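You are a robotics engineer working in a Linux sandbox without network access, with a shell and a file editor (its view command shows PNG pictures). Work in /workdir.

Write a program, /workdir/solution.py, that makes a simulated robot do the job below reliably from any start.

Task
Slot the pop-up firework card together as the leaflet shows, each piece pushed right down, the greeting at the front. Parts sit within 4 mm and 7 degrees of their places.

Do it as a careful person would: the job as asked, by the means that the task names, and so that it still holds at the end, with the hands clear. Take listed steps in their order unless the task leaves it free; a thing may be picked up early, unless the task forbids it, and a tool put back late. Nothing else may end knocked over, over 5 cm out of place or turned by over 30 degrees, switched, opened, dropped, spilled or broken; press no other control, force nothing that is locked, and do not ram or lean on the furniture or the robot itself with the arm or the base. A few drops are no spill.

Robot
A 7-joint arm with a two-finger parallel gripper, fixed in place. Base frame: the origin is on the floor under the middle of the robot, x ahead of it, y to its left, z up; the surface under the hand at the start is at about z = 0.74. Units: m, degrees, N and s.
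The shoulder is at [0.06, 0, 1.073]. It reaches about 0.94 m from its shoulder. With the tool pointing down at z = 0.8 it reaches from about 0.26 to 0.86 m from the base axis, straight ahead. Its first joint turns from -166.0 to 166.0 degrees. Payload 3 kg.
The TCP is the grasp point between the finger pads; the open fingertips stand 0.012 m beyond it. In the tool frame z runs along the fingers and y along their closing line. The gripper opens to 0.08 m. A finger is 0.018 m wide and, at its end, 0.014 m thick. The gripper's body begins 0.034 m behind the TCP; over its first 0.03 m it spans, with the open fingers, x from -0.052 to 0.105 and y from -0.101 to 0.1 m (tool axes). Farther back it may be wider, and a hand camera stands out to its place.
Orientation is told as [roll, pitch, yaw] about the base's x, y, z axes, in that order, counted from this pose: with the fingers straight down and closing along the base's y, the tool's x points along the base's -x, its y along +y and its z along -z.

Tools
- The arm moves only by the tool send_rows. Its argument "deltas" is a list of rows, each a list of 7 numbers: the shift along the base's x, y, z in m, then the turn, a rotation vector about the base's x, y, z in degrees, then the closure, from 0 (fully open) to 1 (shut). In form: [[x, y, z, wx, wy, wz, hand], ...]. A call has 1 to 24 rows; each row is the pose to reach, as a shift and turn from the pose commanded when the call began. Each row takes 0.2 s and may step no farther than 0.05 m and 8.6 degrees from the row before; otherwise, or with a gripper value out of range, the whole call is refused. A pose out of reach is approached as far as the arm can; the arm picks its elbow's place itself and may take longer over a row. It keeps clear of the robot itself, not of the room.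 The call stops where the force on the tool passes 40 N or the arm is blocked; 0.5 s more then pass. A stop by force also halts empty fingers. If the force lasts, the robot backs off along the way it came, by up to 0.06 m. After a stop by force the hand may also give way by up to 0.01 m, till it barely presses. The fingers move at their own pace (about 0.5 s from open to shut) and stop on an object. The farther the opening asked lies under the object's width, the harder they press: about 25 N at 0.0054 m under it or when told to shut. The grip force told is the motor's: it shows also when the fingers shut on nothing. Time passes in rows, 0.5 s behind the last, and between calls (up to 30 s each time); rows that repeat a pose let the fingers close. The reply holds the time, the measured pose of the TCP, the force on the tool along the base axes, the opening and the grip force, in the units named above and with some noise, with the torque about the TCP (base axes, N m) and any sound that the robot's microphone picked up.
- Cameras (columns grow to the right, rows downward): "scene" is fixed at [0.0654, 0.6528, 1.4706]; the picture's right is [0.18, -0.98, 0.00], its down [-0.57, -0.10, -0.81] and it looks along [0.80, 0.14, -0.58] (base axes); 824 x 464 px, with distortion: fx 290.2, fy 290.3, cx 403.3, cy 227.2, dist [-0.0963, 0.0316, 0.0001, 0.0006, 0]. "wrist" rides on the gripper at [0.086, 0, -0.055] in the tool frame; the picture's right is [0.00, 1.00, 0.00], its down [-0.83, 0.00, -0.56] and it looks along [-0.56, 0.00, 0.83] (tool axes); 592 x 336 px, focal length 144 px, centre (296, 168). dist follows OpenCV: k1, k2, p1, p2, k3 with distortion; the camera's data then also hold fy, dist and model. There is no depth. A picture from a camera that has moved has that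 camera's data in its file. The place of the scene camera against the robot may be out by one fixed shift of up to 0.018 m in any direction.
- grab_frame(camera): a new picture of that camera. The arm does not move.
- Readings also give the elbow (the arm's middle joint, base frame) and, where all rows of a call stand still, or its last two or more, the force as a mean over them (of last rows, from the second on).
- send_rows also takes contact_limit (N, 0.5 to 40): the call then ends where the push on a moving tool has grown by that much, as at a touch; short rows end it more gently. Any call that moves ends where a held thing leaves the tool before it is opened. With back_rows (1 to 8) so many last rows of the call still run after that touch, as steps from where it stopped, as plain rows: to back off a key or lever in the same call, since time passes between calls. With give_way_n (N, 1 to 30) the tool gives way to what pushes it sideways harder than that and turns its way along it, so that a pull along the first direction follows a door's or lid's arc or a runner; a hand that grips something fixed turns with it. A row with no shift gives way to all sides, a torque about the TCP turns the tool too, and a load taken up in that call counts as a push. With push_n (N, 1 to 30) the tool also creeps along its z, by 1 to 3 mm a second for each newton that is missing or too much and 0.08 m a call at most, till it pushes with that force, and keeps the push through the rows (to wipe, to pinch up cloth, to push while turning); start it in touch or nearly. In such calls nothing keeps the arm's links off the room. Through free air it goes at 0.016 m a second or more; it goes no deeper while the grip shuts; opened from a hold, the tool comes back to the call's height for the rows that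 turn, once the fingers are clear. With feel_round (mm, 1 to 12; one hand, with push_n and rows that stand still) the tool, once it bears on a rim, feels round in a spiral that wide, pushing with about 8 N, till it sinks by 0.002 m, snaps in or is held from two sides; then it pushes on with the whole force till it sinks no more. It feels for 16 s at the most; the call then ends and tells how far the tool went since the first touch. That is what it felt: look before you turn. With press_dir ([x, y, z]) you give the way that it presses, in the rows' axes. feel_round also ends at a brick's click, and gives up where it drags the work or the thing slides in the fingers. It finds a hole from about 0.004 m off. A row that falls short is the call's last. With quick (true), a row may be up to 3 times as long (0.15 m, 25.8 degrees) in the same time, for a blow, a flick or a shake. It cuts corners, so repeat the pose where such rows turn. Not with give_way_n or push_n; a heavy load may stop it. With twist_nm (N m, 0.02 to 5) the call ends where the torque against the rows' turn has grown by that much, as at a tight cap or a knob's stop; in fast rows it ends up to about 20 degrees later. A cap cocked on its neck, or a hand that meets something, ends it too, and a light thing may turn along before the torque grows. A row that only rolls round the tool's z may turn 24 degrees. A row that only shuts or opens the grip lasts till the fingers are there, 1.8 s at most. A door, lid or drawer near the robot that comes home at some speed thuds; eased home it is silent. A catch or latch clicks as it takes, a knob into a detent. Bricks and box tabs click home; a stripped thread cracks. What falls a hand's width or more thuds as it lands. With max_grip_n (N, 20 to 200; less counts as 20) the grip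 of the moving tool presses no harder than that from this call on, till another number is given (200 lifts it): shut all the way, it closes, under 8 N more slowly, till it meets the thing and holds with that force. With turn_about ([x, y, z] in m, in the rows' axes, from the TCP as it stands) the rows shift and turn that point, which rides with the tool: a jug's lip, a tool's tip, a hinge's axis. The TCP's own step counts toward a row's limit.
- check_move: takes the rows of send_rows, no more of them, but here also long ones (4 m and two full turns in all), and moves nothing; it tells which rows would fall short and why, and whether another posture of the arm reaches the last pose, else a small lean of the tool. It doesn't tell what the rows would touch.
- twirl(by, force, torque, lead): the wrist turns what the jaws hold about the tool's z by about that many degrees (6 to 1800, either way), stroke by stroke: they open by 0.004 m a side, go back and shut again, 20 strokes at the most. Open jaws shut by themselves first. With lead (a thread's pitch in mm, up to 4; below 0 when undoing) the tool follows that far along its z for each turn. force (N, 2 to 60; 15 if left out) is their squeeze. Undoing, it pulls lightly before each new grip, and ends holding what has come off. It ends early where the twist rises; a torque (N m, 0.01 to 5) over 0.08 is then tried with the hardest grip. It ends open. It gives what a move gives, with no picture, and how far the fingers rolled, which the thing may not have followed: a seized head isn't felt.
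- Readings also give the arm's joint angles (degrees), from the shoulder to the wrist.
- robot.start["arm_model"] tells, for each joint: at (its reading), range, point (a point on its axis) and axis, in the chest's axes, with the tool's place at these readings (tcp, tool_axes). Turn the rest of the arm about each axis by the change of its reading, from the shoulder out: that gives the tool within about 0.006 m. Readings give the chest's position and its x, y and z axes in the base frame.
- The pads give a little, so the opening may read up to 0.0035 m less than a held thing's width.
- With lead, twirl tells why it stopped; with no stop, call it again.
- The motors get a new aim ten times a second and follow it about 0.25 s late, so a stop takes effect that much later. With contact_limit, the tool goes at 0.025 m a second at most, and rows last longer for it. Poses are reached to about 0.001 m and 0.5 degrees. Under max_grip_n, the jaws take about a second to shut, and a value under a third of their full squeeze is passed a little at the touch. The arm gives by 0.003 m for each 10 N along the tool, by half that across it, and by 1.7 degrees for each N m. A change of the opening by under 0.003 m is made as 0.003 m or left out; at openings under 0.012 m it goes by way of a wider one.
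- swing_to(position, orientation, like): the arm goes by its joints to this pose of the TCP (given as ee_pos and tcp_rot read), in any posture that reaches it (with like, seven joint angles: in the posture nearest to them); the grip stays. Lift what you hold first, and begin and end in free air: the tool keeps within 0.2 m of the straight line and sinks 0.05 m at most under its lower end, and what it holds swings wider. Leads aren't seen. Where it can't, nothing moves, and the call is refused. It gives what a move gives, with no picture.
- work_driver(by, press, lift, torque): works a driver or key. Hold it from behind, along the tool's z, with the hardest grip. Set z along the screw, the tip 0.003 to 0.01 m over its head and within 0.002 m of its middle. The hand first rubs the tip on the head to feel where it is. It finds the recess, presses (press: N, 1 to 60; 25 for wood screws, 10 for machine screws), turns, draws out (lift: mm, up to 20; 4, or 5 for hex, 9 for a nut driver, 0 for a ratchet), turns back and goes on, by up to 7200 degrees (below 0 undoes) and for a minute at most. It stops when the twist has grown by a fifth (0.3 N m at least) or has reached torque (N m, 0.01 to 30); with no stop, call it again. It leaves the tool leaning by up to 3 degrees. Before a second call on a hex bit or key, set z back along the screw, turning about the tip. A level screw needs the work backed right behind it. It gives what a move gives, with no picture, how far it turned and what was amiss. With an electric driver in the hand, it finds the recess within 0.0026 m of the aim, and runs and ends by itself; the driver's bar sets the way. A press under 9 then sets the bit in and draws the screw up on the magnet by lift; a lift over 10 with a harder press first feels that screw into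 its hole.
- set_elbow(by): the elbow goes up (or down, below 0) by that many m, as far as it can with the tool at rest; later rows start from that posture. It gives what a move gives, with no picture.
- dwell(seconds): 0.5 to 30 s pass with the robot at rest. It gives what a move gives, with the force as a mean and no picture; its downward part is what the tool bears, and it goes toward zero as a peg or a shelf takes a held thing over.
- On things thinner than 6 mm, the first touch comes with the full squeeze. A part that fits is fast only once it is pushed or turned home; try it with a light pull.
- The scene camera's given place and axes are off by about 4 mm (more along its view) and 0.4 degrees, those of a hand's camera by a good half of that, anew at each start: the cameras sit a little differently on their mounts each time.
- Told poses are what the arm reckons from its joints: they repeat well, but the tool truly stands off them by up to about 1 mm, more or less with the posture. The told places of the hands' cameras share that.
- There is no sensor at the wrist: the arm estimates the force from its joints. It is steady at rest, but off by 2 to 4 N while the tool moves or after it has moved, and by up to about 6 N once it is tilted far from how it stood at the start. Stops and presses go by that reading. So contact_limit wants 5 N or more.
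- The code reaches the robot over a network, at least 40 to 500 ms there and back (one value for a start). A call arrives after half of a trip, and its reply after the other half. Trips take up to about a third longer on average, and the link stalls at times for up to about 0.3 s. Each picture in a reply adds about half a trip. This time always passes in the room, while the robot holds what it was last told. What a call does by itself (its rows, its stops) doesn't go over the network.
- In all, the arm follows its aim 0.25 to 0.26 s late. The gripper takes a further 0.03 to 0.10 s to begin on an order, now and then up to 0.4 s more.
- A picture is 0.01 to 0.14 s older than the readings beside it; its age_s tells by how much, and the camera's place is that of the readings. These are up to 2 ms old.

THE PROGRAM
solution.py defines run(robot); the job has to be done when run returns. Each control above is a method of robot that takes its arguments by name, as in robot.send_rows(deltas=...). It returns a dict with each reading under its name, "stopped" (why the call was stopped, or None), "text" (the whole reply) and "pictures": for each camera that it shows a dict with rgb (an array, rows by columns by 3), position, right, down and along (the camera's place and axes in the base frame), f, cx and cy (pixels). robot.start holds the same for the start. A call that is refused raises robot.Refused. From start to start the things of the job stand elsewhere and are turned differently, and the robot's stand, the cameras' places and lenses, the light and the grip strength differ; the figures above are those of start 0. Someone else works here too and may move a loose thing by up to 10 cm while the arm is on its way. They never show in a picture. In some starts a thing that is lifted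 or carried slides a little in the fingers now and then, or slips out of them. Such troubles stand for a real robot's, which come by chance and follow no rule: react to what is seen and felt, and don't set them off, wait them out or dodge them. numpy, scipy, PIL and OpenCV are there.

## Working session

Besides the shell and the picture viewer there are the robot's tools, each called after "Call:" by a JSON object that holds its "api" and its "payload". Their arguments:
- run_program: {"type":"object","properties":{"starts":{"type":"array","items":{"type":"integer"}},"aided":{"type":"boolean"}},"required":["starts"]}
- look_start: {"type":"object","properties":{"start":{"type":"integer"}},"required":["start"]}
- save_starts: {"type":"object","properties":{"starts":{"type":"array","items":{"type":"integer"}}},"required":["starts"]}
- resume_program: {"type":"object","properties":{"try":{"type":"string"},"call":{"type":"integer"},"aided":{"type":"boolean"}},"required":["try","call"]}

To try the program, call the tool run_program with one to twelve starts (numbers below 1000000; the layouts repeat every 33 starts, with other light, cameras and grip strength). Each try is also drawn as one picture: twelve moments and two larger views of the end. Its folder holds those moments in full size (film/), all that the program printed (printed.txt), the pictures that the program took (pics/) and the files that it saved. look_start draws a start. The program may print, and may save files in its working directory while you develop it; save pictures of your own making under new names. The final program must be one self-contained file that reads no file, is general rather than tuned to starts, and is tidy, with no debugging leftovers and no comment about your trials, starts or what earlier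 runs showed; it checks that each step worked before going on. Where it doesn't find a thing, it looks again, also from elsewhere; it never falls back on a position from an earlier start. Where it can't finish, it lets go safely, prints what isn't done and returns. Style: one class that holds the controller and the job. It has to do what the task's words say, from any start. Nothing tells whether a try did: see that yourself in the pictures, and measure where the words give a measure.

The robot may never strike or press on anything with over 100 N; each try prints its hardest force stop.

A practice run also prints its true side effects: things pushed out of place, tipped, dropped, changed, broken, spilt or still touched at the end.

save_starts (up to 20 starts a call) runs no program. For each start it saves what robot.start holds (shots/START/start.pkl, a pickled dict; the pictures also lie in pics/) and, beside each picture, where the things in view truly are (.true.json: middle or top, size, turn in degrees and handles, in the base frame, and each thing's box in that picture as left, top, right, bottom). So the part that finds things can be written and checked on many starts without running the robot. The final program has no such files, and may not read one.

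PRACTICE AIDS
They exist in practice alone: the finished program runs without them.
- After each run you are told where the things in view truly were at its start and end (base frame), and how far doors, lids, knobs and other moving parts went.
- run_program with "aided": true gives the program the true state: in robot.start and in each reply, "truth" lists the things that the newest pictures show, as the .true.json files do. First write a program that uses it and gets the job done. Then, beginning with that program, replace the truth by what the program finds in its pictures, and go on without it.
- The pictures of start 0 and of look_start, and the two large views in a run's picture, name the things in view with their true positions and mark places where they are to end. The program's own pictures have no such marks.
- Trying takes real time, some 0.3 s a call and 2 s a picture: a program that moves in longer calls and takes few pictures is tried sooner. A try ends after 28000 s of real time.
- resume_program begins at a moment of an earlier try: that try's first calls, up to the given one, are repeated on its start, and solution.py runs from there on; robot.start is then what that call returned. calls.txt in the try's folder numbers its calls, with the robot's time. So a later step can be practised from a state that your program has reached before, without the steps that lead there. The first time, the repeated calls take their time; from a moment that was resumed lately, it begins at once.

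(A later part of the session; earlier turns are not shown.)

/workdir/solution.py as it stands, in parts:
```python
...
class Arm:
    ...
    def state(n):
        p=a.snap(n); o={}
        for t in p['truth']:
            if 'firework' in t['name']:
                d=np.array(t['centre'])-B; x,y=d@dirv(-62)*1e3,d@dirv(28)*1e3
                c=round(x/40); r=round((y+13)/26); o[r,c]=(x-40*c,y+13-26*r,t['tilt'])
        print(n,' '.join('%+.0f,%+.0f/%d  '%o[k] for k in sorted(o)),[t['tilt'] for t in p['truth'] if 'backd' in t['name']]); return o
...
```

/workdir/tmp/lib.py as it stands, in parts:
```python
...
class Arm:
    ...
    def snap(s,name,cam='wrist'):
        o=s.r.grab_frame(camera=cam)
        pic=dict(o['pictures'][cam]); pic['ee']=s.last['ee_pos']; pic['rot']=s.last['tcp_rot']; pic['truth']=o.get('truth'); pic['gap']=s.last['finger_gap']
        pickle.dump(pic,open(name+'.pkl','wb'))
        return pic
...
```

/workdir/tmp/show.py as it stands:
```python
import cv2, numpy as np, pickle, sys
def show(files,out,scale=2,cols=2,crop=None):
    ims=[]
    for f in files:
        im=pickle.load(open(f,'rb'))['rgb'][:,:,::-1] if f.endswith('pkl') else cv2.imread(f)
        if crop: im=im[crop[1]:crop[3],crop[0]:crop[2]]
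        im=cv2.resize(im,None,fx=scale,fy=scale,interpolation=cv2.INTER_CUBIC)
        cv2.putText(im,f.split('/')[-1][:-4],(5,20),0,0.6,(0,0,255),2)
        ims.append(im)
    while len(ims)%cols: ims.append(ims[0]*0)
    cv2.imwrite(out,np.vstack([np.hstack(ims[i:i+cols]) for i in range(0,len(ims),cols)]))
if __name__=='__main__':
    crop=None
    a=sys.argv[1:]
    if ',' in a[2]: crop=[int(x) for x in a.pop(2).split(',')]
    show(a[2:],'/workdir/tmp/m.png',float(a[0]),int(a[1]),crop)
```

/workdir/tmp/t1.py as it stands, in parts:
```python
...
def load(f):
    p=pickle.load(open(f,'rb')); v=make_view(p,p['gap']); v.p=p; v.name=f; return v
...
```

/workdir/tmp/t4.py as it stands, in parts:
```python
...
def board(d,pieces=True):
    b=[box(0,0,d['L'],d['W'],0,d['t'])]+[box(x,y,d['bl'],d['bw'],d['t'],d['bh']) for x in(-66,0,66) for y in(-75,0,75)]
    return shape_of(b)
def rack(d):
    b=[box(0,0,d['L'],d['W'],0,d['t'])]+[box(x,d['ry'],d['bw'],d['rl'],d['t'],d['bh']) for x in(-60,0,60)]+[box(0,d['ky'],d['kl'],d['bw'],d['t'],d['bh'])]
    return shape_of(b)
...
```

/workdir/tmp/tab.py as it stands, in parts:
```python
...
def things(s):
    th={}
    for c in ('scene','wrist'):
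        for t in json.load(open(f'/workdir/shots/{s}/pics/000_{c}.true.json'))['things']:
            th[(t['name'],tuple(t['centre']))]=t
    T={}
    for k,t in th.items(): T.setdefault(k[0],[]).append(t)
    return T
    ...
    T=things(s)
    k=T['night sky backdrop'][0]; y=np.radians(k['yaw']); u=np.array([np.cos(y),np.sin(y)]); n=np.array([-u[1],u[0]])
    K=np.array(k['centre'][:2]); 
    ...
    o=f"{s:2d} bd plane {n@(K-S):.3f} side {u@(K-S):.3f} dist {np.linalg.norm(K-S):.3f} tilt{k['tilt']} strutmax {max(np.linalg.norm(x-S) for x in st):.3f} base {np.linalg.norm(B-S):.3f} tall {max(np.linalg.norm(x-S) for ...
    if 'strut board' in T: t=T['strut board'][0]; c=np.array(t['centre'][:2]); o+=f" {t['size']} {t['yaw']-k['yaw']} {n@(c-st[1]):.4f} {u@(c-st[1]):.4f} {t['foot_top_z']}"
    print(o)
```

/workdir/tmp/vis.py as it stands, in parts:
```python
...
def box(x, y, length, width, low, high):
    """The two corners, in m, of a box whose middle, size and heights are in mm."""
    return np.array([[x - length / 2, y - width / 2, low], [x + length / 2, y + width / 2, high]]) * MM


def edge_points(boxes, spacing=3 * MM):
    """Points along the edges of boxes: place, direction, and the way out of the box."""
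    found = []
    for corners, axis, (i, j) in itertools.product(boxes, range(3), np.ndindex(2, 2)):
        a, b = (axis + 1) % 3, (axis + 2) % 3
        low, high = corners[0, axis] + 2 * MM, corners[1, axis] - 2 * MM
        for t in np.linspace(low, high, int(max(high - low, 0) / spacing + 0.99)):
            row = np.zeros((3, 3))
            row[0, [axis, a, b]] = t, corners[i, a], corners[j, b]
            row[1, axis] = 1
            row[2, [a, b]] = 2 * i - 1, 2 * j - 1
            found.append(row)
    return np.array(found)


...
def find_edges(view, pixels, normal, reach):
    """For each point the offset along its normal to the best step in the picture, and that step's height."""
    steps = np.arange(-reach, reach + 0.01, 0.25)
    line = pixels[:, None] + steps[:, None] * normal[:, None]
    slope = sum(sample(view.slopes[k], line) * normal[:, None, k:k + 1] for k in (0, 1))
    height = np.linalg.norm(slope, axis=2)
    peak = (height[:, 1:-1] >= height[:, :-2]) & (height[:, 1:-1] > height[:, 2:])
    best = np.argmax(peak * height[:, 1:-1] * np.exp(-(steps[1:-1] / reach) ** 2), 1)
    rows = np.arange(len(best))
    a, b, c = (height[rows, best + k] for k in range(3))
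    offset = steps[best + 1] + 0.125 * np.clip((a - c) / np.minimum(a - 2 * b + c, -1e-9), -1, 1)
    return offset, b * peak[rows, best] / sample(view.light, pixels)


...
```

```bash
cd /workdir; python3 - <<'E'
import pickle,numpy as np,sys
sys.path.insert(0,'tmp'); from tab import things
for s in range(36):
    st=pickle.load(open(f'shots/{s}/start.pkl','rb')); p=np.array(st['ee_pos']); B=things(s)['pop-up card base'][0]['centre']
    print(s,p,st['tcp_rot'],'az %.0f r %.2f'%(np.degrees(np.arctan2(p[1],p[0]-.06)),np.hypot(p[0]-.06,p[1])),'baseaz %.0f'%np.degrees(np.arctan2(B[1],B[0]-.06)),st['joint angles'],st['chest position'],st['pictures']['wrist']['f'])
print(st['arm_model'])
E
```

```text
0 [0.4565 0.1267 1.0269] [0.0, 0.0, 0.0] az 18 r 0.42 baseaz 22 [17.5, -19.6, 0.2, 146.5, 0.1, 53.2, 17.7] [-0.0001, 0.0001, 1.0731] 143.9
1 [0.2316 0.3842 1.0168] [0.0, 0.0, 0.1] az 66 r 0.42 baseaz 38 [64.7, -17.9, 1.3, 146.6, 0.4, 51.4, 65.6] [0.0001, -0.0001, 1.0732] 143.9
2 [0.3896 0.2895 1.0938] [0.0, -0.1, 0.0] az 41 r 0.44 baseaz 37 [41.1, -19.9, 0.2, 136.4, 0.1, 63.4, 41.2] [-0.0001, -0.0001, 1.0731] 143.9
3 [0.1669 0.4462 1.0941] [-0.1, 0.0, -0.1] az 77 r 0.46 baseaz 43 [75.6, -16.3, 0.8, 132.8, 0.3, 63.5, 76.4] [-0.0, -0.0, 1.0732] 143.9
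4 [0.4053 0.2665 1.0931] [0.0, 0.0, 0.0] az 38 r 0.44 baseaz 34 [36.7, -20.3, 0.9, 136.8, 0.3, 63.4, 37.4] [-0.0001, -0.0001, 1.073] 143.9
5 [0.5301 0.0487 1.0513] [0.1, 0.0, -0.3] az 6 r 0.47 baseaz 29 [5.4, -11.5, 0.5, 134.6, 0.2, 56.9, 6.1] [0.0, 0.0001, 1.0731] 143.9
6 [0.4114 0.3724 1.0103] [0.0, 0.0, 0.0] az 47 r 0.51 baseaz 30 [46.2, -1.9, 0.4, 130.3, 0.0, 51.6, 46.6] [-0.0001, 0.0, 1.0729] 143.9
7 [0.3617 0.4272 1.09  ] [0.0, 0.0, 0.0] az 55 r 0.52 baseaz 28 [54.4, -5.0, 0.3, 121.6, 0.0, 63.5, 54.8] [-0.0001, 0.0, 1.0729] 143.9
8 [0.0997 0.534  1.0932] [0.0, 0.0, 0.0] az 86 r 0.54 baseaz 49 [77.9, -3.1, 7.7, 118.8, 0.5, 64.2, 85.4] [-0.0, 0.0001, 1.0729] 143.9
9 [0.3551 0.1566 1.0663] [0.0, 0.0, 0.0] az 28 r 0.33 baseaz 30 [26.6, -38.9, 1.2, 155.4, 0.9, 63.5, 27.2] [-0.0001, -0.0, 1.073] 143.9
10 [0.0627 0.368  1.0803] [0.0, 0.0, 0.0] az 90 r 0.37 baseaz 44 [72.8, -33.8, 15.3, 148.7, 9.4, 64.4, 81.6] [-0.0002, 0.0, 1.073] 143.9
11 [0.3247 0.4226 1.0201] [0.2, 0.0, -0.1] az 58 r 0.50 baseaz 25 [56.5, -4.9, 1.4, 132.4, 0.3, 52.4, 57.8] [0.0001, -0.0, 1.073] 143.9
12 [0.2694 0.3455 1.0165] [0.0, 0.0, 0.0] az 59 r 0.40 baseaz 34 [57.6, -21.0, 1.1, 149.4, 0.5, 51.5, 58.4] [-0.0001, 0.0001, 1.073] 143.9
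13 [0.4196 0.2441 1.0289] [0.0, 0.0, 0.0] az 34 r 0.43 baseaz -4 [34.2, -16.5, 0.0, 143.2, 0.0, 53.2, 34.2] [-0.0001, 0.0, 1.0731] 143.9
14 [0.4929 0.0499 1.0202] [0.0, -0.1, 0.0] az 7 r 0.44 baseaz 23 [5.5, -15.6, 1.1, 143.7, 0.4, 51.8, 6.3] [-0.0001, 0.0, 1.0729] 143.9
15 [0.1398 0.3608 1.0056] [0.0, 0.0, 0.0] az 78 r 0.37 baseaz 28 [76.8, -26.6, 0.8, 156.0, 0.4, 50.6, 77.2] [0.0, -0.0, 1.073] 143.9
16 [0.1034 0.4058 0.9935] [0.0, 0.0, 0.0] az 84 r 0.41 baseaz 37 [73.6, -18.2, 10.4, 150.4, 4.4, 47.7, 80.6] [0.0002, 0.0, 1.0731] 143.9
17 [0.1874 0.5166 1.0396] [0.0, 0.0, -0.1] az 76 r 0.53 baseaz 41 [75.3, -0.8, 0.8, 124.3, 0.0, 56.4, 76.2] [0.0001, 0.0001, 1.0731] 143.9
18 [0.3642 0.4246 1.0807] [0.0, 0.0, -0.1] az 54 r 0.52 baseaz 35 [54.0, -4.7, 0.4, 122.6, 0.1, 62.1, 54.4] [-0.0002, 0.0, 1.0731] 143.9
19 [0.41   0.1564 1.0337] [0.1, 0.0, 0.0] az 24 r 0.38 baseaz 31 [22.7, -26.5, 1.4, 151.3, 0.8, 55.1, 23.4] [-0.0001, -0.0001, 1.0732] 143.9
20 [0.2641 0.446  1.0156] [0.0, 0.0, -0.1] az 65 r 0.49 baseaz 34 [63.7, -5.8, 1.7, 134.1, 0.2, 51.8, 65.3] [-0.0, -0.0001, 1.0731] 143.9
21 [0.3602 0.2896 1.0973] [0.0, 0.0, 0.0] az 44 r 0.42 baseaz 49 [42.9, -24.0, 0.9, 139.5, 0.4, 64.5, 43.6] [0.0001, -0.0, 1.0731] 143.9
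22 [0.341  0.3833 1.0458] [0.0, 0.0, 0.0] az 54 r 0.48 baseaz 28 [53.5, -10.6, 0.3, 134.5, 0.0, 56.1, 53.7] [-0.0, 0.0001, 1.073] 143.9
23 [0.5193 0.1997 0.9958] [0.0, 0.0, 0.0] az 23 r 0.50 baseaz 36 [23.5, -2.5, 0.0, 133.4, 0.0, 49.1, 23.5] [0.0001, 0.0002, 1.073] 143.9
24 [0.131  0.4205 1.0339] [-0.1, 0.1, -0.1] az 80 r 0.43 baseaz 35 [78.7, -18.3, 1.7, 144.1, 0.7, 54.3, 80.0] [0.0, -0.0001, 1.0732] 143.9
25 [0.4679 0.0804 1.0254] [0.0, 0.0, 0.0] az 11 r 0.42 baseaz 35 [10.3, -19.6, 0.8, 146.7, 0.4, 52.9, 10.9] [-0.0, -0.0, 1.073] 143.9
26 [0.1477 0.3943 1.0252] [0.0, 0.0, 0.3] az 77 r 0.40 baseaz 31 [76.0, -21.7, 1.5, 148.7, 0.7, 53.0, 76.6] [-0.0, -0.0, 1.0729] 143.9
27 [ 0.399  -0.0085  1.0789] [0.0, 0.0, 0.0] az -1 r 0.34 baseaz 38 [0.3, -38.6, -1.6, 153.3, -1.1, 65.3, -0.4] [0.0001, -0.0, 1.073] 143.9
28 [0.0688 0.4165 1.0463] [0.0, 0.0, 0.0] az 89 r 0.42 baseaz 34 [70.1, -22.2, 17.9, 144.7, 8.0, 56.8, 82.4] [-0.0, 0.0003, 1.0732] 143.9
29 [0.44   0.1075 1.0266] [0.0, 0.0, 0.0] az 16 r 0.39 baseaz -17 [14.0, -23.6, 1.7, 150.1, 0.9, 53.5, 15.1] [0.0, 0.0001, 1.073] 143.9
30 [0.4225 0.0529 1.0365] [0.0, 0.0, 0.0] az 8 r 0.37 baseaz 39 [7.2, -30.1, 1.1, 153.8, 0.6, 56.3, 7.8] [-0.0, 0.0001, 1.0729] 143.9
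31 [0.5076 0.2073 1.0718] [0.0, 0.0, 0.0] az 25 r 0.49 baseaz 50 [24.8, -9.1, 0.0, 128.9, 0.0, 60.2, 24.9] [0.0, -0.0001, 1.073] 143.9
32 [0.2461 0.4167 1.0418] [0.1, -0.1, -0.1] az 66 r 0.46 baseaz 44 [65.1, -13.7, 0.8, 138.4, 0.2, 55.1, 65.8] [0.0, 0.0001, 1.0729] 143.9
33 [0.2346 0.4382 1.0034] [0.0, 0.1, 0.0] az 68 r 0.47 baseaz 22 [68.0, -7.9, 0.2, 138.4, 0.1, 49.5, 68.1] [-0.0, 0.0001, 1.0728] 143.9
34 [0.4692 0.1236 1.0513] [0.0, 0.0, 0.0] az 17 r 0.43 baseaz 38 [16.4, -19.5, 0.3, 142.5, 0.2, 57.0, 16.7] [0.0001, -0.0001, 1.073] 143.9
35 [0.466  0.2799 1.0179] [0.0, 0.0, 0.0] az 35 r 0.49 baseaz 37 [34.6, -5.6, 0.0, 133.5, 0.0, 52.1, 34.5] [0.0, 0.0002, 1.073] 143.9
{'at': [34.58, -5.6, 0.02, 133.49, 0.04, 52.1, 34.55], 'range': [[-164.0, 164.0], [-99.0, 99.0], [-164.0, 164.0], [6.0, 174.0], [-164.0, 164.0], [-33.0, 179.0], [-209.0, 119.0]], 'point': [[0.06, 0.0, 0.0], [0.06, 0.0, 0.0], [0.0346, -0.0175, 0.3145], [0.1022, 0.0291, 0.3225], [0.3933, 0.23, 0.1518], [0.3933, 0.23, 0.1518], [0.4658, 0.28, 0.0449]], 'axis': [[0.0, 0.0, 1.0], [-0.5676, 0.8233, 0.0], [-0.0804, -0.0554, 0.9952], [-0.5679, 0.8231, 0.0], [0.6496, 0.4482, -0.6141], [-0.5675, 0.8234, 0.0005], [0.0, 0.0006, -1.0]], 'slides': [False, False, False, False, False, False, False], 'tcp': [0.4658, 0.28, -0.0551], 'tool_axes': [[-1.0, -0.0005, 0.0], [-0.0005, 1.0, 0.0006], [0.0, 0.0006, -1.0]]}
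```

```bash
cd /workdir; python3 tmp/show.py 3.4 9 266,10,326,300 runs/006_start6/p{0,1,2}{b,c,d}.pkl; cat runs/006_start6/printed.txt | grep -v "^[a-z_ ]*:" | cut -c1-220 | head -60
```

```text
at wall 3.8 [0.5161, 0.3367, 0.7829] [-0.1, 0.1, 56.1] F [1.0, 0.2, -0.8] None M [-0.02, -0.02, 0.08] 0.0203 0.1 None []
grip 5.2 [0.5161, 0.3367, 0.783] [0.0, 0.1, 56.1] F [1.0, 0.4, -0.8] [0.9, 0.23, -0.61] M [0.02, -0.04, 0.08] 0.003 26.1 None []
turned 15.8 [0.6006, 0.2418, 0.7859] [-0.1, 0.3, -152.2] F [0.3, -0.4, -0.5] None M [0.09, -0.27, 0.08] 0.003 26.4 None []
{'name': 'pop-up card base', 'centre': [0.571, 0.3, 0.765], 'size': [0.133, 0.125, 0.05], 'yaw': -62.0, 'tilt': 0, 'foot_top_z': [0.74, 0.79]}
at strut 29.0 [0.6801, 0.1606, 0.7768] [0.1, -0.1, 33.2] F [0.0, 0.3, 0.2] [0.02, -0.17, 0.11] M [0.02, -0.13, 0.11] 0.016 0.0 None []
grip 30.5 [0.6801, 0.1607, 0.7769] [0.1, -0.1, 33.2] F [-0.2, 0.6, 0.4] [-0.14, 0.47, 0.29] M [0.04, -0.15, 0.15] 0.0023 26.6 None []
lift 32.2 [0.68, 0.1602, 0.7967] [0.1, -0.1, 33.1] F [-0.2, -0.8, -0.6] None M [0.23, -0.27, 0.07] 0.0023 26.6 None []
hover 36.3 [0.5518, 0.3349, 0.8222] [0.0, 0.0, 28.1] F [-0.3, 0.0, 0.0] [-0.13, 0.04, -0.22] M [0.12, -0.25, 0.07] 0.0023 26.1 None []
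  z 0.818 37.6 [0.5519, 0.3351, 0.8182] [0.0, 0.0, 28.1] F [-0.6, -0.1, 1.5] [-0.56, -0.09, 1.32] M [0.21, -0.23, 0.14] 0.0023 26.0 None []
  z 0.816 38.8 [0.5517, 0.3351, 0.8163] [0.0, 0.0, 28.1] F [-0.8, 0.0, 1.3] [-0.78, -0.01, 1.28] M [0.13, -0.26, 0.19] 0.0023 25.6 None []
  z 0.814 40.0 [0.5518, 0.335, 0.8142] [0.0, 0.0, 28.1] F [-0.4, 0.1, 1.3] [-0.42, 0.13, 1.26] M [0.05, -0.18, 0.21] 0.0023 26.7 None []
  z 0.812 41.1 [0.5518, 0.3351, 0.8123] [0.0, 0.0, 28.1] F [-0.4, -0.1, 1.3] [-0.36, -0.12, 1.28] M [0.05, -0.11, 0.19] 0.0023 26.0 None []
  z 0.810 42.3 [0.552, 0.3353, 0.81] [0.0, 0.0, 28.1] F [-0.7, -0.3, 0.4] [-0.57, -0.41, 0.58] M [0.11, -0.34, 0.05] 0.0023 26.3 None []
  z 0.808 43.5 [0.5517, 0.3352, 0.8077] [0.0, 0.0, 28.1] F [-0.6, -0.1, 0.3] [-0.52, -0.09, 0.31] M [0.1, -0.35, 0.1] 0.0023 26.0 None []
  z 0.806 44.7 [0.5518, 0.335, 0.8056] [0.0, 0.0, 28.1] F [-0.1, -0.8, 1.0] [0.0, -0.78, 1.01] M [0.27, -0.27, 0.13] 0.0023 26.0 None []
  z 0.804 45.9 [0.5517, 0.3352, 0.8045] [0.0, 0.0, 28.1] F [0.5, -0.6, 1.4] [0.56, -0.59, 1.33] M [0.16, -0.18, 0.13] 0.0023 26.2 None []
  z 0.802 47.1 [0.5518, 0.3353, 0.802] [0.0, 0.0, 28.1] F [-0.1, -0.6, 2.1] [0.0, -0.64, 1.98] M [0.26, -0.21, 0.16] 0.0023 26.2 None []
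  z 0.800 48.2 [0.5518, 0.3352, 0.8001] [0.0, 0.0, 28.1] F [0.8, -0.3, 2.0] [0.73, -0.32, 2.02] M [0.17, -0.23, 0.05] 0.0023 25.8 None []
  z 0.798 49.5 [0.5519, 0.3352, 0.798] [0.0, 0.0, 28.1] F [0.3, -0.7, 0.7] [0.33, -0.8, 0.8] M [0.24, -0.16, 0.01] 0.0023 26.1 None []
  z 0.796 50.7 [0.5518, 0.335, 0.7963] [0.0, 0.0, 28.1] F [0.3, 0.1, 1.6] [0.33, 0.03, 1.48] M [0.17, -0.13, 0.05] 0.0023 26.0 None []
  z 0.794 51.9 [0.5519, 0.3353, 0.7941] [0.0, 0.0, 28.1] F [-0.2, -0.1, 2.1] [-0.16, -0.14, 2.06] M [0.27, -0.13, 0.11] 0.0023 25.8 None []
  z 0.792 53.1 [0.5518, 0.3352, 0.7921] [0.0, 0.0, 28.1] F [0.2, -0.5, 1.9] [0.21, -0.44, 1.87] M [0.24, -0.07, 0.15] 0.0023 26.1 None []
  z 0.790 54.3 [0.5516, 0.3352, 0.7901] [0.0, 0.0, 28.1] F [0.1, -0.3, 1.5] [0.17, -0.36, 1.55] M [0.16, -0.16, 0.17] 0.0023 25.7 None []
  z 0.788 55.4 [0.552, 0.3353, 0.79] [0.0, -0.2, 28.1] F [-0.7, -1.9, 4.6] [-0.53, -0.96, 5.34] M [0.21, -0.26, 0.15] 0.0023 25.8 None []
SHORT [0.55222114 0.3353179  0.786     ] clock: 56.6
joints allow a turn about the tool's z of: [150.0, -250.0]
  z 0.786 56.6 [0.5525, 0.3356, 0.79] [0.0, -0.1, 28.1] F [-2.2, -1.9, 7.7] [-2.54, -2.39, 9.0] M [0.31, -0.39, 0.17] 0.0023 26.0 None []
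SHORT [0.5525 0.3356 0.86  ] clock: 59.9
joints allow a turn about the tool's z of: [150.0, -250.0]
at strut 63.5 [0.7128, 0.1115, 0.7771] [-0.1, 0.0, 33.0] F [-0.3, -0.5, 1.2] [0.04, -0.41, 0.95] M [0.23, -0.14, 0.11] 0.0161 0.1 None []
grip 65.0 [0.7128, 0.1114, 0.7772] [-0.2, 0.0, 33.0] F [-0.2, -0.7, 1.3] [-0.28, -0.59, 1.28] M [0.2, -0.19, 0.15] 0.0023 25.9 None []
lift 66.8 [0.7124, 0.1117, 0.7967] [-0.1, 0.1, 33.0] F [0.9, -0.5, -1.1] None M [0.28, -0.01, 0.1] 0.0023 25.7 None []
hover 70.8 [0.5707, 0.3009, 0.8226] [0.1, 0.0, 27.8] F [0.2, -0.4, 0.3] [0.27, -0.21, 0.07] M [-0.01, -0.11, 0.14] 0.0023 26.4 None []
  z 0.818 72.1 [0.5704, 0.3007, 0.8182] [0.1, 0.1, 27.8] F [-0.1, -0.4, 1.1] [-0.01, -0.33, 0.92] M [0.0, -0.09, 0.01] 0.0023 26.1 None []
  z 0.816 73.3 [0.5705, 0.3007, 0.8165] [0.1, 0.0, 27.8] F [0.0, 0.3, -0.4] [0.03, 0.23, -0.38] M [-0.01, -0.1, 0.07] 0.0023 25.8 None []
  z 0.814 74.5 [0.5706, 0.3005, 0.8145] [0.1, 0.0, 27.8] F [0.8, 0.1, 0.2] [0.81, 0.17, 0.19] M [-0.01, -0.22, 0.08] 0.0023 26.2 None []
  z 0.812 75.7 [0.5707, 0.3008, 0.8123] [0.1, 0.0, 27.8] F [0.5, -0.1, 0.6] [0.42, -0.07, 0.63] M [0.02, -0.15, 0.2] 0.0023 26.2 None []
  z 0.810 76.9 [0.5704, 0.3007, 0.8105] [0.1, 0.0, 27.8] F [-0.1, -0.1, 1.2] [-0.07, -0.12, 1.13] M [0.21, -0.22, 0.13] 0.0023 25.7 None []
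  z 0.808 78.0 [0.5704, 0.3007, 0.8081] [0.1, 0.0, 27.8] F [-0.3, 0.4, 1.4] [-0.18, 0.37, 1.45] M [0.01, -0.3, 0.22] 0.0023 26.1 None []
  z 0.806 79.2 [0.5705, 0.3006, 0.8062] [0.1, 0.0, 27.8] F [0.0, -0.1, 1.0] [0.06, 0.01, 0.98] M [0.08, -0.07, 0.14] 0.0023 25.6 None []
  z 0.804 80.4 [0.5707, 0.3005, 0.8036] [0.1, 0.1, 27.8] F [0.4, 0.3, 1.3] [0.44, 0.33, 1.33] M [0.04, -0.06, 0.14] 0.0023 26.0 None []
  z 0.802 81.6 [0.5709, 0.3007, 0.8021] [0.1, 0.1, 27.8] F [0.3, 0.9, 0.4] [0.27, 0.65, 0.51] M [-0.13, -0.04, 0.12] 0.0023 26.5 None []
  z 0.800 82.8 [0.5705, 0.3008, 0.8001] [0.1, 0.0, 27.8] F [0.3, 0.4, 0.3] [0.28, 0.41, 0.3] M [0.01, -0.07, 0.22] 0.0023 25.7 None []
  z 0.798 84.0 [0.5705, 0.3005, 0.7983] [0.1, 0.0, 27.8] F [-0.3, 0.3, 0.8] [-0.24, 0.34, 0.72] M [0.01, -0.19, 0.25] 0.0023 26.1 None []
  z 0.796 85.2 [0.5706, 0.3006, 0.7963] [0.1, 0.0, 27.8] F [0.5, 0.6, 0.6] [0.47, 0.48, 0.61] M [0.08, -0.04, 0.14] 0.0023 26.1 None []
  z 0.794 86.3 [0.5709, 0.3006, 0.7943] [0.1, 0.0, 27.8] F [1.5, 0.5, 0.7] [1.52, 0.43, 0.67] M [0.04, 0.1, 0.18] 0.0023 26.6 None []
  z 0.792 87.5 [0.571, 0.3006, 0.7922] [0.1, 0.0, 27.8] F [0.1, 0.0, 1.5] [0.15, 0.11, 1.54] M [0.21, -0.02, 0.23] 0.0023 25.8 None []
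  z 0.790 88.7 [0.5713, 0.3008, 0.7921] [0.1, -0.1, 27.8] F [-0.3, -0.2, 4.2] [-0.29, -0.25, 4.78] M [0.29, -0.1, 0.23] 0.0023 26.2 None []
SHORT [0.571 0.3   0.788] clock: 89.9
joints allow a turn about the tool's z of: [150.0, -250.0]
  z 0.788 89.9 [0.5714, 0.3008, 0.7921] [0.1, -0.1, 27.8] F [-2.1, -1.2, 10.0] [-2.68, -1.51, 9.89] M [0.1, 0.24, 0.19] 0.0023 25.6 None []
SHORT [0.571 0.3   0.786] clock: 91.1
joints allow a turn about the tool's z of: [150.0, -250.0]
  z 0.786 91.1 [0.5714, 0.3008, 0.792] [0.1, -0.2, 27.8] F [-5.1, -1.4, 21.9] [-5.12, -1.42, 21.8] M [0.16, 0.14, 0.18] 0.0023 26.0 None []
SHORT [0.5714 0.3008 0.862 ] clock: 94.3
joints allow a turn about the tool's z of: [150.0, -250.0]
at strut 98.2 [0.7466, 0.0612, 0.7767] [-0.1, 0.1, 33.1] F [-0.1, 0.4, -0.5] [0.14, 0.31, -0.44] M [0.05, -0.11, 0.07] 0.0163 0.1 None []
grip 99.7 [0.7466, 0.0613, 0.7768] [-0.1, 0.1, 33.1] F [-0.1, 0.4, -0.4] [-0.18, 0.36, -0.45] M [0.06, -0.11, 0.07] 0.0023 25.8 None []
lift 101.4 [0.7469, 0.0612, 0.7973] [-0.1, 0.1, 33.1] F [0.3, -0.6, -1.5] None M [0.09, -0.03, 0.06] 0.0023 25.6 None []
hover 105.7 [0.5904, 0.2652, 0.8217] [0.1, 0.0, 28.4] F [0.9, -0.8, 0.1] [0.99, -0.63, -0.17] M [0.12, 0.0, 0.12] 0.0023 25.2 None []
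```

View /workdir/tmp/m.png

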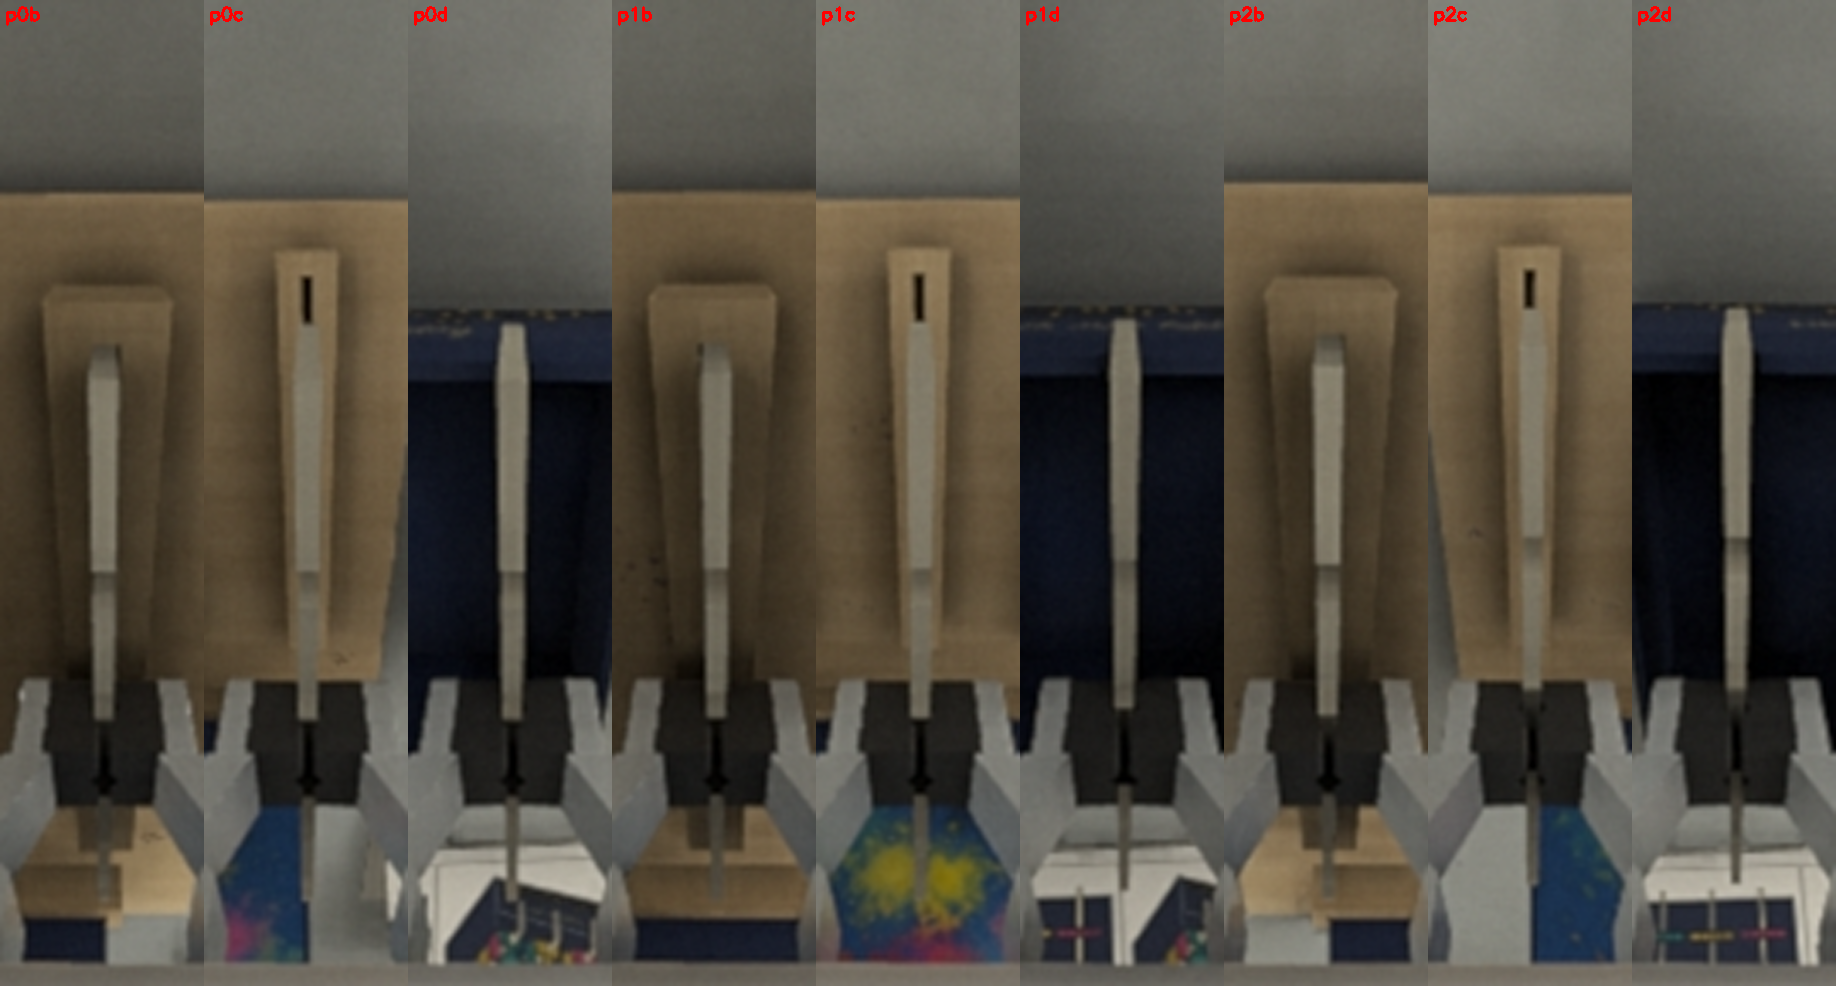

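```bash
cd /workdir; cat > core.py <<'E'
"""Slots the pop-up firework card together, guided by the wrist camera and by touch.

A pose on the table is (x, y, yaw). In a thing's own frame x points to the right, y to the back
and z up from the table. The hand's frame is the base frame turned with the tool, at the TCP.
"""
import itertools
from types import SimpleNamespace as Record

import cv2
import numpy as np
from scipy.spatial import ConvexHull, cKDTree
from scipy.spatial.transform import Rotation

MM = 1e-3
UP = np.array([0.0, 0.0, 1.0])
TABLE = 0.74
REACH = 0.78
CLEAR = 0.945
WIDE = 0.08
BODY = 34 * MM

# The leaflet's rows from front to back: name, height in mm, colours from left to right.
LEAFLET = (("short", 63.5, ("pink", "yellow", "teal")),
           ("medium", 89.5, ("yellow", "teal", "pink")),
           ("tall", 115.5, ("teal", "pink", "yellow")))
HUES = {"pink": 335, "yellow": 46, "teal": 180}
HEAD = 17.5 * MM


def heading(yaw):
    return np.array([np.cos(np.radians(yaw)), np.sin(np.radians(yaw)), 0.0])


def wrap(angle, period=360):
    return (angle + period / 2) % period - period / 2


def turned(angles):
    return Rotation.from_euler("xyz", angles, degrees=True)


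def to_world(pose, points):
    axes = np.array([heading(pose[2]), heading(pose[2] + 90), UP])
    return np.asarray(points, float) @ axes + [pose[0], pose[1], TABLE]


def to_local(pose, points):
    axes = np.array([heading(pose[2]), heading(pose[2] + 90), UP])
    return (np.asarray(points, float) - [pose[0], pose[1], TABLE]) @ axes.T


def box(x, y, length, width, low, high):
    """The two corners, in m, of a box whose middle, size and heights are in mm."""
    return np.array([[x - length / 2, y - width / 2, low], [x + length / 2, y + width / 2, high]]) * MM


def edge_points(boxes, spacing=3 * MM):
    """Points along the edges of boxes: place, direction, and the way out of the box."""
    found = []
    for corners, axis, (i, j) in itertools.product(boxes, range(3), np.ndindex(2, 2)):
        a, b = (axis + 1) % 3, (axis + 2) % 3
        low, high = corners[0, axis] + 2 * MM, corners[1, axis] - 2 * MM
        for t in np.linspace(low, high, int(max(high - low, 0) / spacing + 0.99)):
            row = np.zeros((3, 3))
            row[0, [axis, a, b]] = t, corners[i, a], corners[j, b]
            row[1, axis] = 1
            row[2, [a, b]] = 2 * i - 1, 2 * j - 1
            found.append(row)
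    return np.array(found)


def blocked(starts, end, boxes):
    """Which of the straight lines from starts to end pass through one of the boxes."""
    step = np.where(np.abs(end - starts) < 1e-9, 1e-9, end - starts)
    t = (np.asarray(boxes)[None] - starts[:, None, None]) / step[:, None, None]
    enter, leave = t.min(2).max(2), t.max(2).min(2)
    return ((leave > np.maximum(enter, 0)) & (enter < 1)).any(1)


def distance(pose, corners, points):
    """The least level distance from a box to the points, negative where one lies inside it."""
    local = to_local(pose, points).reshape(-1, 3)[:, :2]
    out = np.maximum(corners[0, :2] - local, local - corners[1, :2])
    return np.min(np.linalg.norm(np.maximum(out, 0), axis=1) + np.minimum(out.max(1), 0), initial=1.0)


def outline(thing, pose):
    low, high = thing.boxes[0]
    t = np.linspace(0, 1, 12)[:, None]
    corners = np.array([low, [high[0], low[1], 0], [high[0], high[1], 0], [low[0], high[1], 0]])
    return to_world(pose, np.vstack([a + t * (b - a) for a, b in zip(corners, np.roll(corners, 1, 0))]))


def hand_room(tcp, yaw, tops):
    """The level distance from the gripper's body and camera to the tops that stand as high as they do."""
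    tops = tops[tops[:, 2] > tcp[2] + BODY - 6 * MM]
    return min(distance([*tcp[:2], yaw], part, tops) for part in (box(0, 0, 104, 202, 0, 0), box(-81, 0, 58, 110, 0, 0)))


def sample(image, pixels):
    pixels = np.asarray(pixels, np.float32)
    flat = pixels.reshape(len(pixels), -1, 2)
    values = cv2.remap(image, flat, None, cv2.INTER_CUBIC, borderMode=cv2.BORDER_REPLICATE)
    return values.reshape(pixels.shape[:-1] + image.shape[2:])


def make_view(picture, gap):
    """A wrist picture, balanced on the grey of the room, with its slopes in linear light."""
    rgb = picture["rgb"].astype(np.float32)
    room = rgb[:210].reshape(-1, 3)
    room = room[room.sum(1) > 0.6 * np.median(room.sum(1))]
    warmth = (room[:, 0] - room[:, 2]) / room.sum(1)
    rgb = rgb / np.median(room[warmth <= np.percentile(warmth, 40)], 0)
    tones = cv2.GaussianBlur(cv2.cvtColor(rgb ** 2.2 / 2.2, cv2.COLOR_RGB2YCrCb), (0, 0), 0.6)
    return Record(rgb=rgb, light=cv2.GaussianBlur(rgb.mean(2), (0, 0), 2) + 0.1, slopes=np.gradient(tones, axis=(1, 0)),
                  gap=gap, f=picture["f"], centre=np.array([picture["cx"], picture["cy"]]) - 0.5,
                  place=np.array(picture["position"], float),
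                  axes=np.array([picture["right"], picture["down"], picture["along"]], float))


def camera(view, mount):
    """The camera's place and axes; mount is its shift and turn from where it is told to sit."""
    return view.place + mount[:3] @ view.axes, Rotation.from_rotvec(mount[3:], degrees=True).as_matrix().T @ view.axes


def project(view, mount, points):
    place, axes = camera(view, mount)
    local = (points - place) @ axes.T
    return view.centre + view.f * local[..., :2] / np.maximum(local[..., 2:], 1e-3)


def in_sight(view, pixels):
    """Which pixels lie in the picture and are not covered by the gripper."""
    u, v = np.abs(pixels[..., 0] - view.centre[0]), pixels[..., 1] - view.centre[1]
    finger = (v > 36) & (u > 690 * view.gap - 5) & (u < 28 + 790 * view.gap + (v - 36) * (0.5 + 5.3 * view.gap))
    return (u < view.centre[0] - 5) & (v > 5 - view.centre[1]) & (v < 118) & ~finger


def wood(rgb):
    return np.clip(((rgb[..., 0] - rgb[..., 2]) / (rgb.sum(-1) + 0.3) - 0.05) / 0.03, -1, 1)


def navy(rgb):
    return np.clip(np.minimum((0.55 - rgb[..., :2].mean(-1)) / 0.15, (rgb[..., 2] - rgb[..., 0] + 0.05) / 0.05), -1, 1)


def tinted(rgb, colour):
    hue, saturation, value = np.moveaxis(cv2.cvtColor(np.maximum(rgb, 0), cv2.COLOR_RGB2HSV), -1, 0)
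    least = 0.6 if colour == "yellow" else 0.35
    return (np.clip((35 - np.abs(wrap(hue - HUES[colour]))) / 15, 0, 1) * np.clip((saturation - least) / 0.15, 0, 1)
            * np.clip((value - 0.1) / 0.1, 0, 1))


def visible_edges(view, mount, thing, pose, rough):
    """The edge points of a thing that this view shows, with their pixels and outward normals."""
    place, along, out = np.moveaxis(thing.edges, 1, 0)
    eye = to_local(pose, camera(view, mount)[0])
    lifted = place + 0.3 * MM * out * np.where(place[:, 2:] < 1e-6, [1, 1, -1], 1)
    pixels = project(view, mount, to_world(pose, place))
    tangent = project(view, mount, to_world(pose, place + MM * along)) - pixels
    length = np.linalg.norm(tangent, axis=1)
    normal = tangent[:, ::-1] * [1, -1] / np.maximum(length, 1e-9)[:, None]
    outward = project(view, mount, to_world(pose, place + 0.1 * MM * out)) - pixels
    normal *= np.where((outward * normal).sum(1) < 0, -1, 1)[:, None]
    faces = ((eye - place) * out > 0).sum(1)
    creases = len(thing.boxes) > 1 and not rough
    keep = in_sight(view, pixels) & ~blocked(lifted, eye, thing.boxes) & (length > 0.1) & ((faces == 1) | (creases & (faces == 2)))
    if rough:
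        keep &= place[:, 2] <= thing.boxes[0][1, 2]
        keep &= (np.abs(place[:, :2]) > thing.boxes[0][1, :2] - MM).any(1)
    place, pixels, normal = place[keep], pixels[keep], normal[keep]
    keep = np.ones(len(place), bool)
    if creases and len(place):
        i, j = cKDTree(pixels).query_pairs(3.5, output_type="ndarray").T
        apart = np.abs(((pixels[i] - pixels[j]) * normal[i]).sum(1))
        crowded = (np.abs((normal[i] * normal[j]).sum(1)) > 0.9) & (apart > 0.3) & (apart < 2.5)
        keep[i[crowded]] = keep[j[crowded]] = False
    return place[keep], pixels[keep], normal[keep]


def find_edges(view, pixels, normal, reach, material=None):
    """For each point the offset along its normal to the best step in the picture, and that step's height.

    With a material, the step sought is the one where that material ends.
    """
    steps = np.arange(-reach, reach + 0.01, 0.25)
    line = pixels[:, None] + steps[:, None] * normal[:, None]
    if material:
        inner, outer = (material(sample(view.rgb, line + side * normal[:, None])) for side in (-1.5, 1.5))
        height = 0.1 * cv2.GaussianBlur(np.maximum(inner - outer, 0), (13, 1), 3)
    else:
        slope = sum(sample(view.slopes[k], line) * normal[:, None, k:k + 1] for k in (0, 1))
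        height = np.linalg.norm(slope, axis=2) / sample(view.light, pixels)[:, None]
    peak = (height[:, 1:-1] >= height[:, :-2]) & (height[:, 1:-1] > height[:, 2:])
    best = np.argmax(peak * height[:, 1:-1] * np.exp(-(steps[1:-1] / reach) ** 2), 1)
    rows = np.arange(len(best))
    a, b, c = (height[rows, best + k] for k in range(3))
    return steps[best + 1] + 0.125 * np.clip((a - c) / np.minimum(a - 2 * b + c, -1e-9), -1, 1), b * peak[rows, best]


def fit(thing, pose, views, mount, rough=(), fine=(4, 2.5, 1.5, 1.5), calibrate=False):
    """Moves a thing until its edges lie on those of the views; gives pose, mount and the share of edges found."""
    x = np.r_[pose, mount]
    free = 9 if calibrate else 3
    scale = np.array([MM, MM, 0.3, MM, MM, MM, 0.2, 0.2, 0.2])[:free]
    prior = np.array([0.01, 0.01, 0.01, 0.1, 0.1, 0.1, 0.25, 0.25, 0.25])[:free]
    share = 0.0
    for reach, material in [(r, thing.material) for r in rough] + [(r, None) for r in fine]:
        matches, height = [], []
        for view in views:
            place, pixels, normal = visible_edges(view, x[3:], thing, x[:3], material is not None)
            if len(place):
                offset, step = find_edges(view, pixels, normal, reach, material)
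                matches.append((view, place, pixels + offset[:, None] * normal, normal))
                height.extend(step)
        if len(height) < 60:
            return x[:3], x[3:], 0.0

        def misses(x):
            return np.concatenate([((project(view, x[3:], to_world(x[:3], place)) - seen) * normal).sum(1)
                                   for view, place, seen, normal in matches])

        height = np.array(height)
        slopes = np.array([misses(x + np.pad(step, (0, 9 - free))) - misses(x) for step in np.diag(scale)]).T
        for _ in range(5):
            miss = misses(x)
            weight = height ** 2 / (height ** 2 + 0.05 ** 2) / (1 + (miss / (0.25 * reach)) ** 2) ** 2
            pull = prior * np.r_[0, 0, 0, x[3:free] / scale[3:]]
            x[:free] -= scale * np.linalg.solve(slopes.T @ (slopes * weight[:, None]) + np.diag(prior),
                                                slopes.T @ (weight * miss) + pull)
        share = float(np.mean((np.abs(misses(x)) < 0.6) & (height > 0.02)))
    return x[:3], x[3:], share


def search(thing, views, mount, centre, radius, cell=4 * MM):
    """The likeliest places and yaws of a thing, judged by its material in a plan of the table."""
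    size = thing.boxes[0][1]
    ticks = np.arange(-radius - 0.2, radius + 0.2, cell)
    x, y = np.meshgrid(ticks + centre[0], ticks + centre[1])
    total, seen = np.zeros(x.shape), np.zeros(x.shape)
    for view in views:
        pixels = project(view, mount, np.dstack([x, y, np.full(x.shape, TABLE + min(size[2], 0.025))]))
        shown = in_sight(view, pixels)
        total += shown * thing.material(sample(view.rgb, pixels))
        seen += shown
    plan = np.float32(total / np.maximum(seen, 1))
    dx, dy = np.meshgrid(*[np.arange(-48, 49) * cell] * 2)
    yaws, scores = np.arange(0, 180, 5), []
    for yaw in yaws:
        c, s = heading(yaw)[:2]
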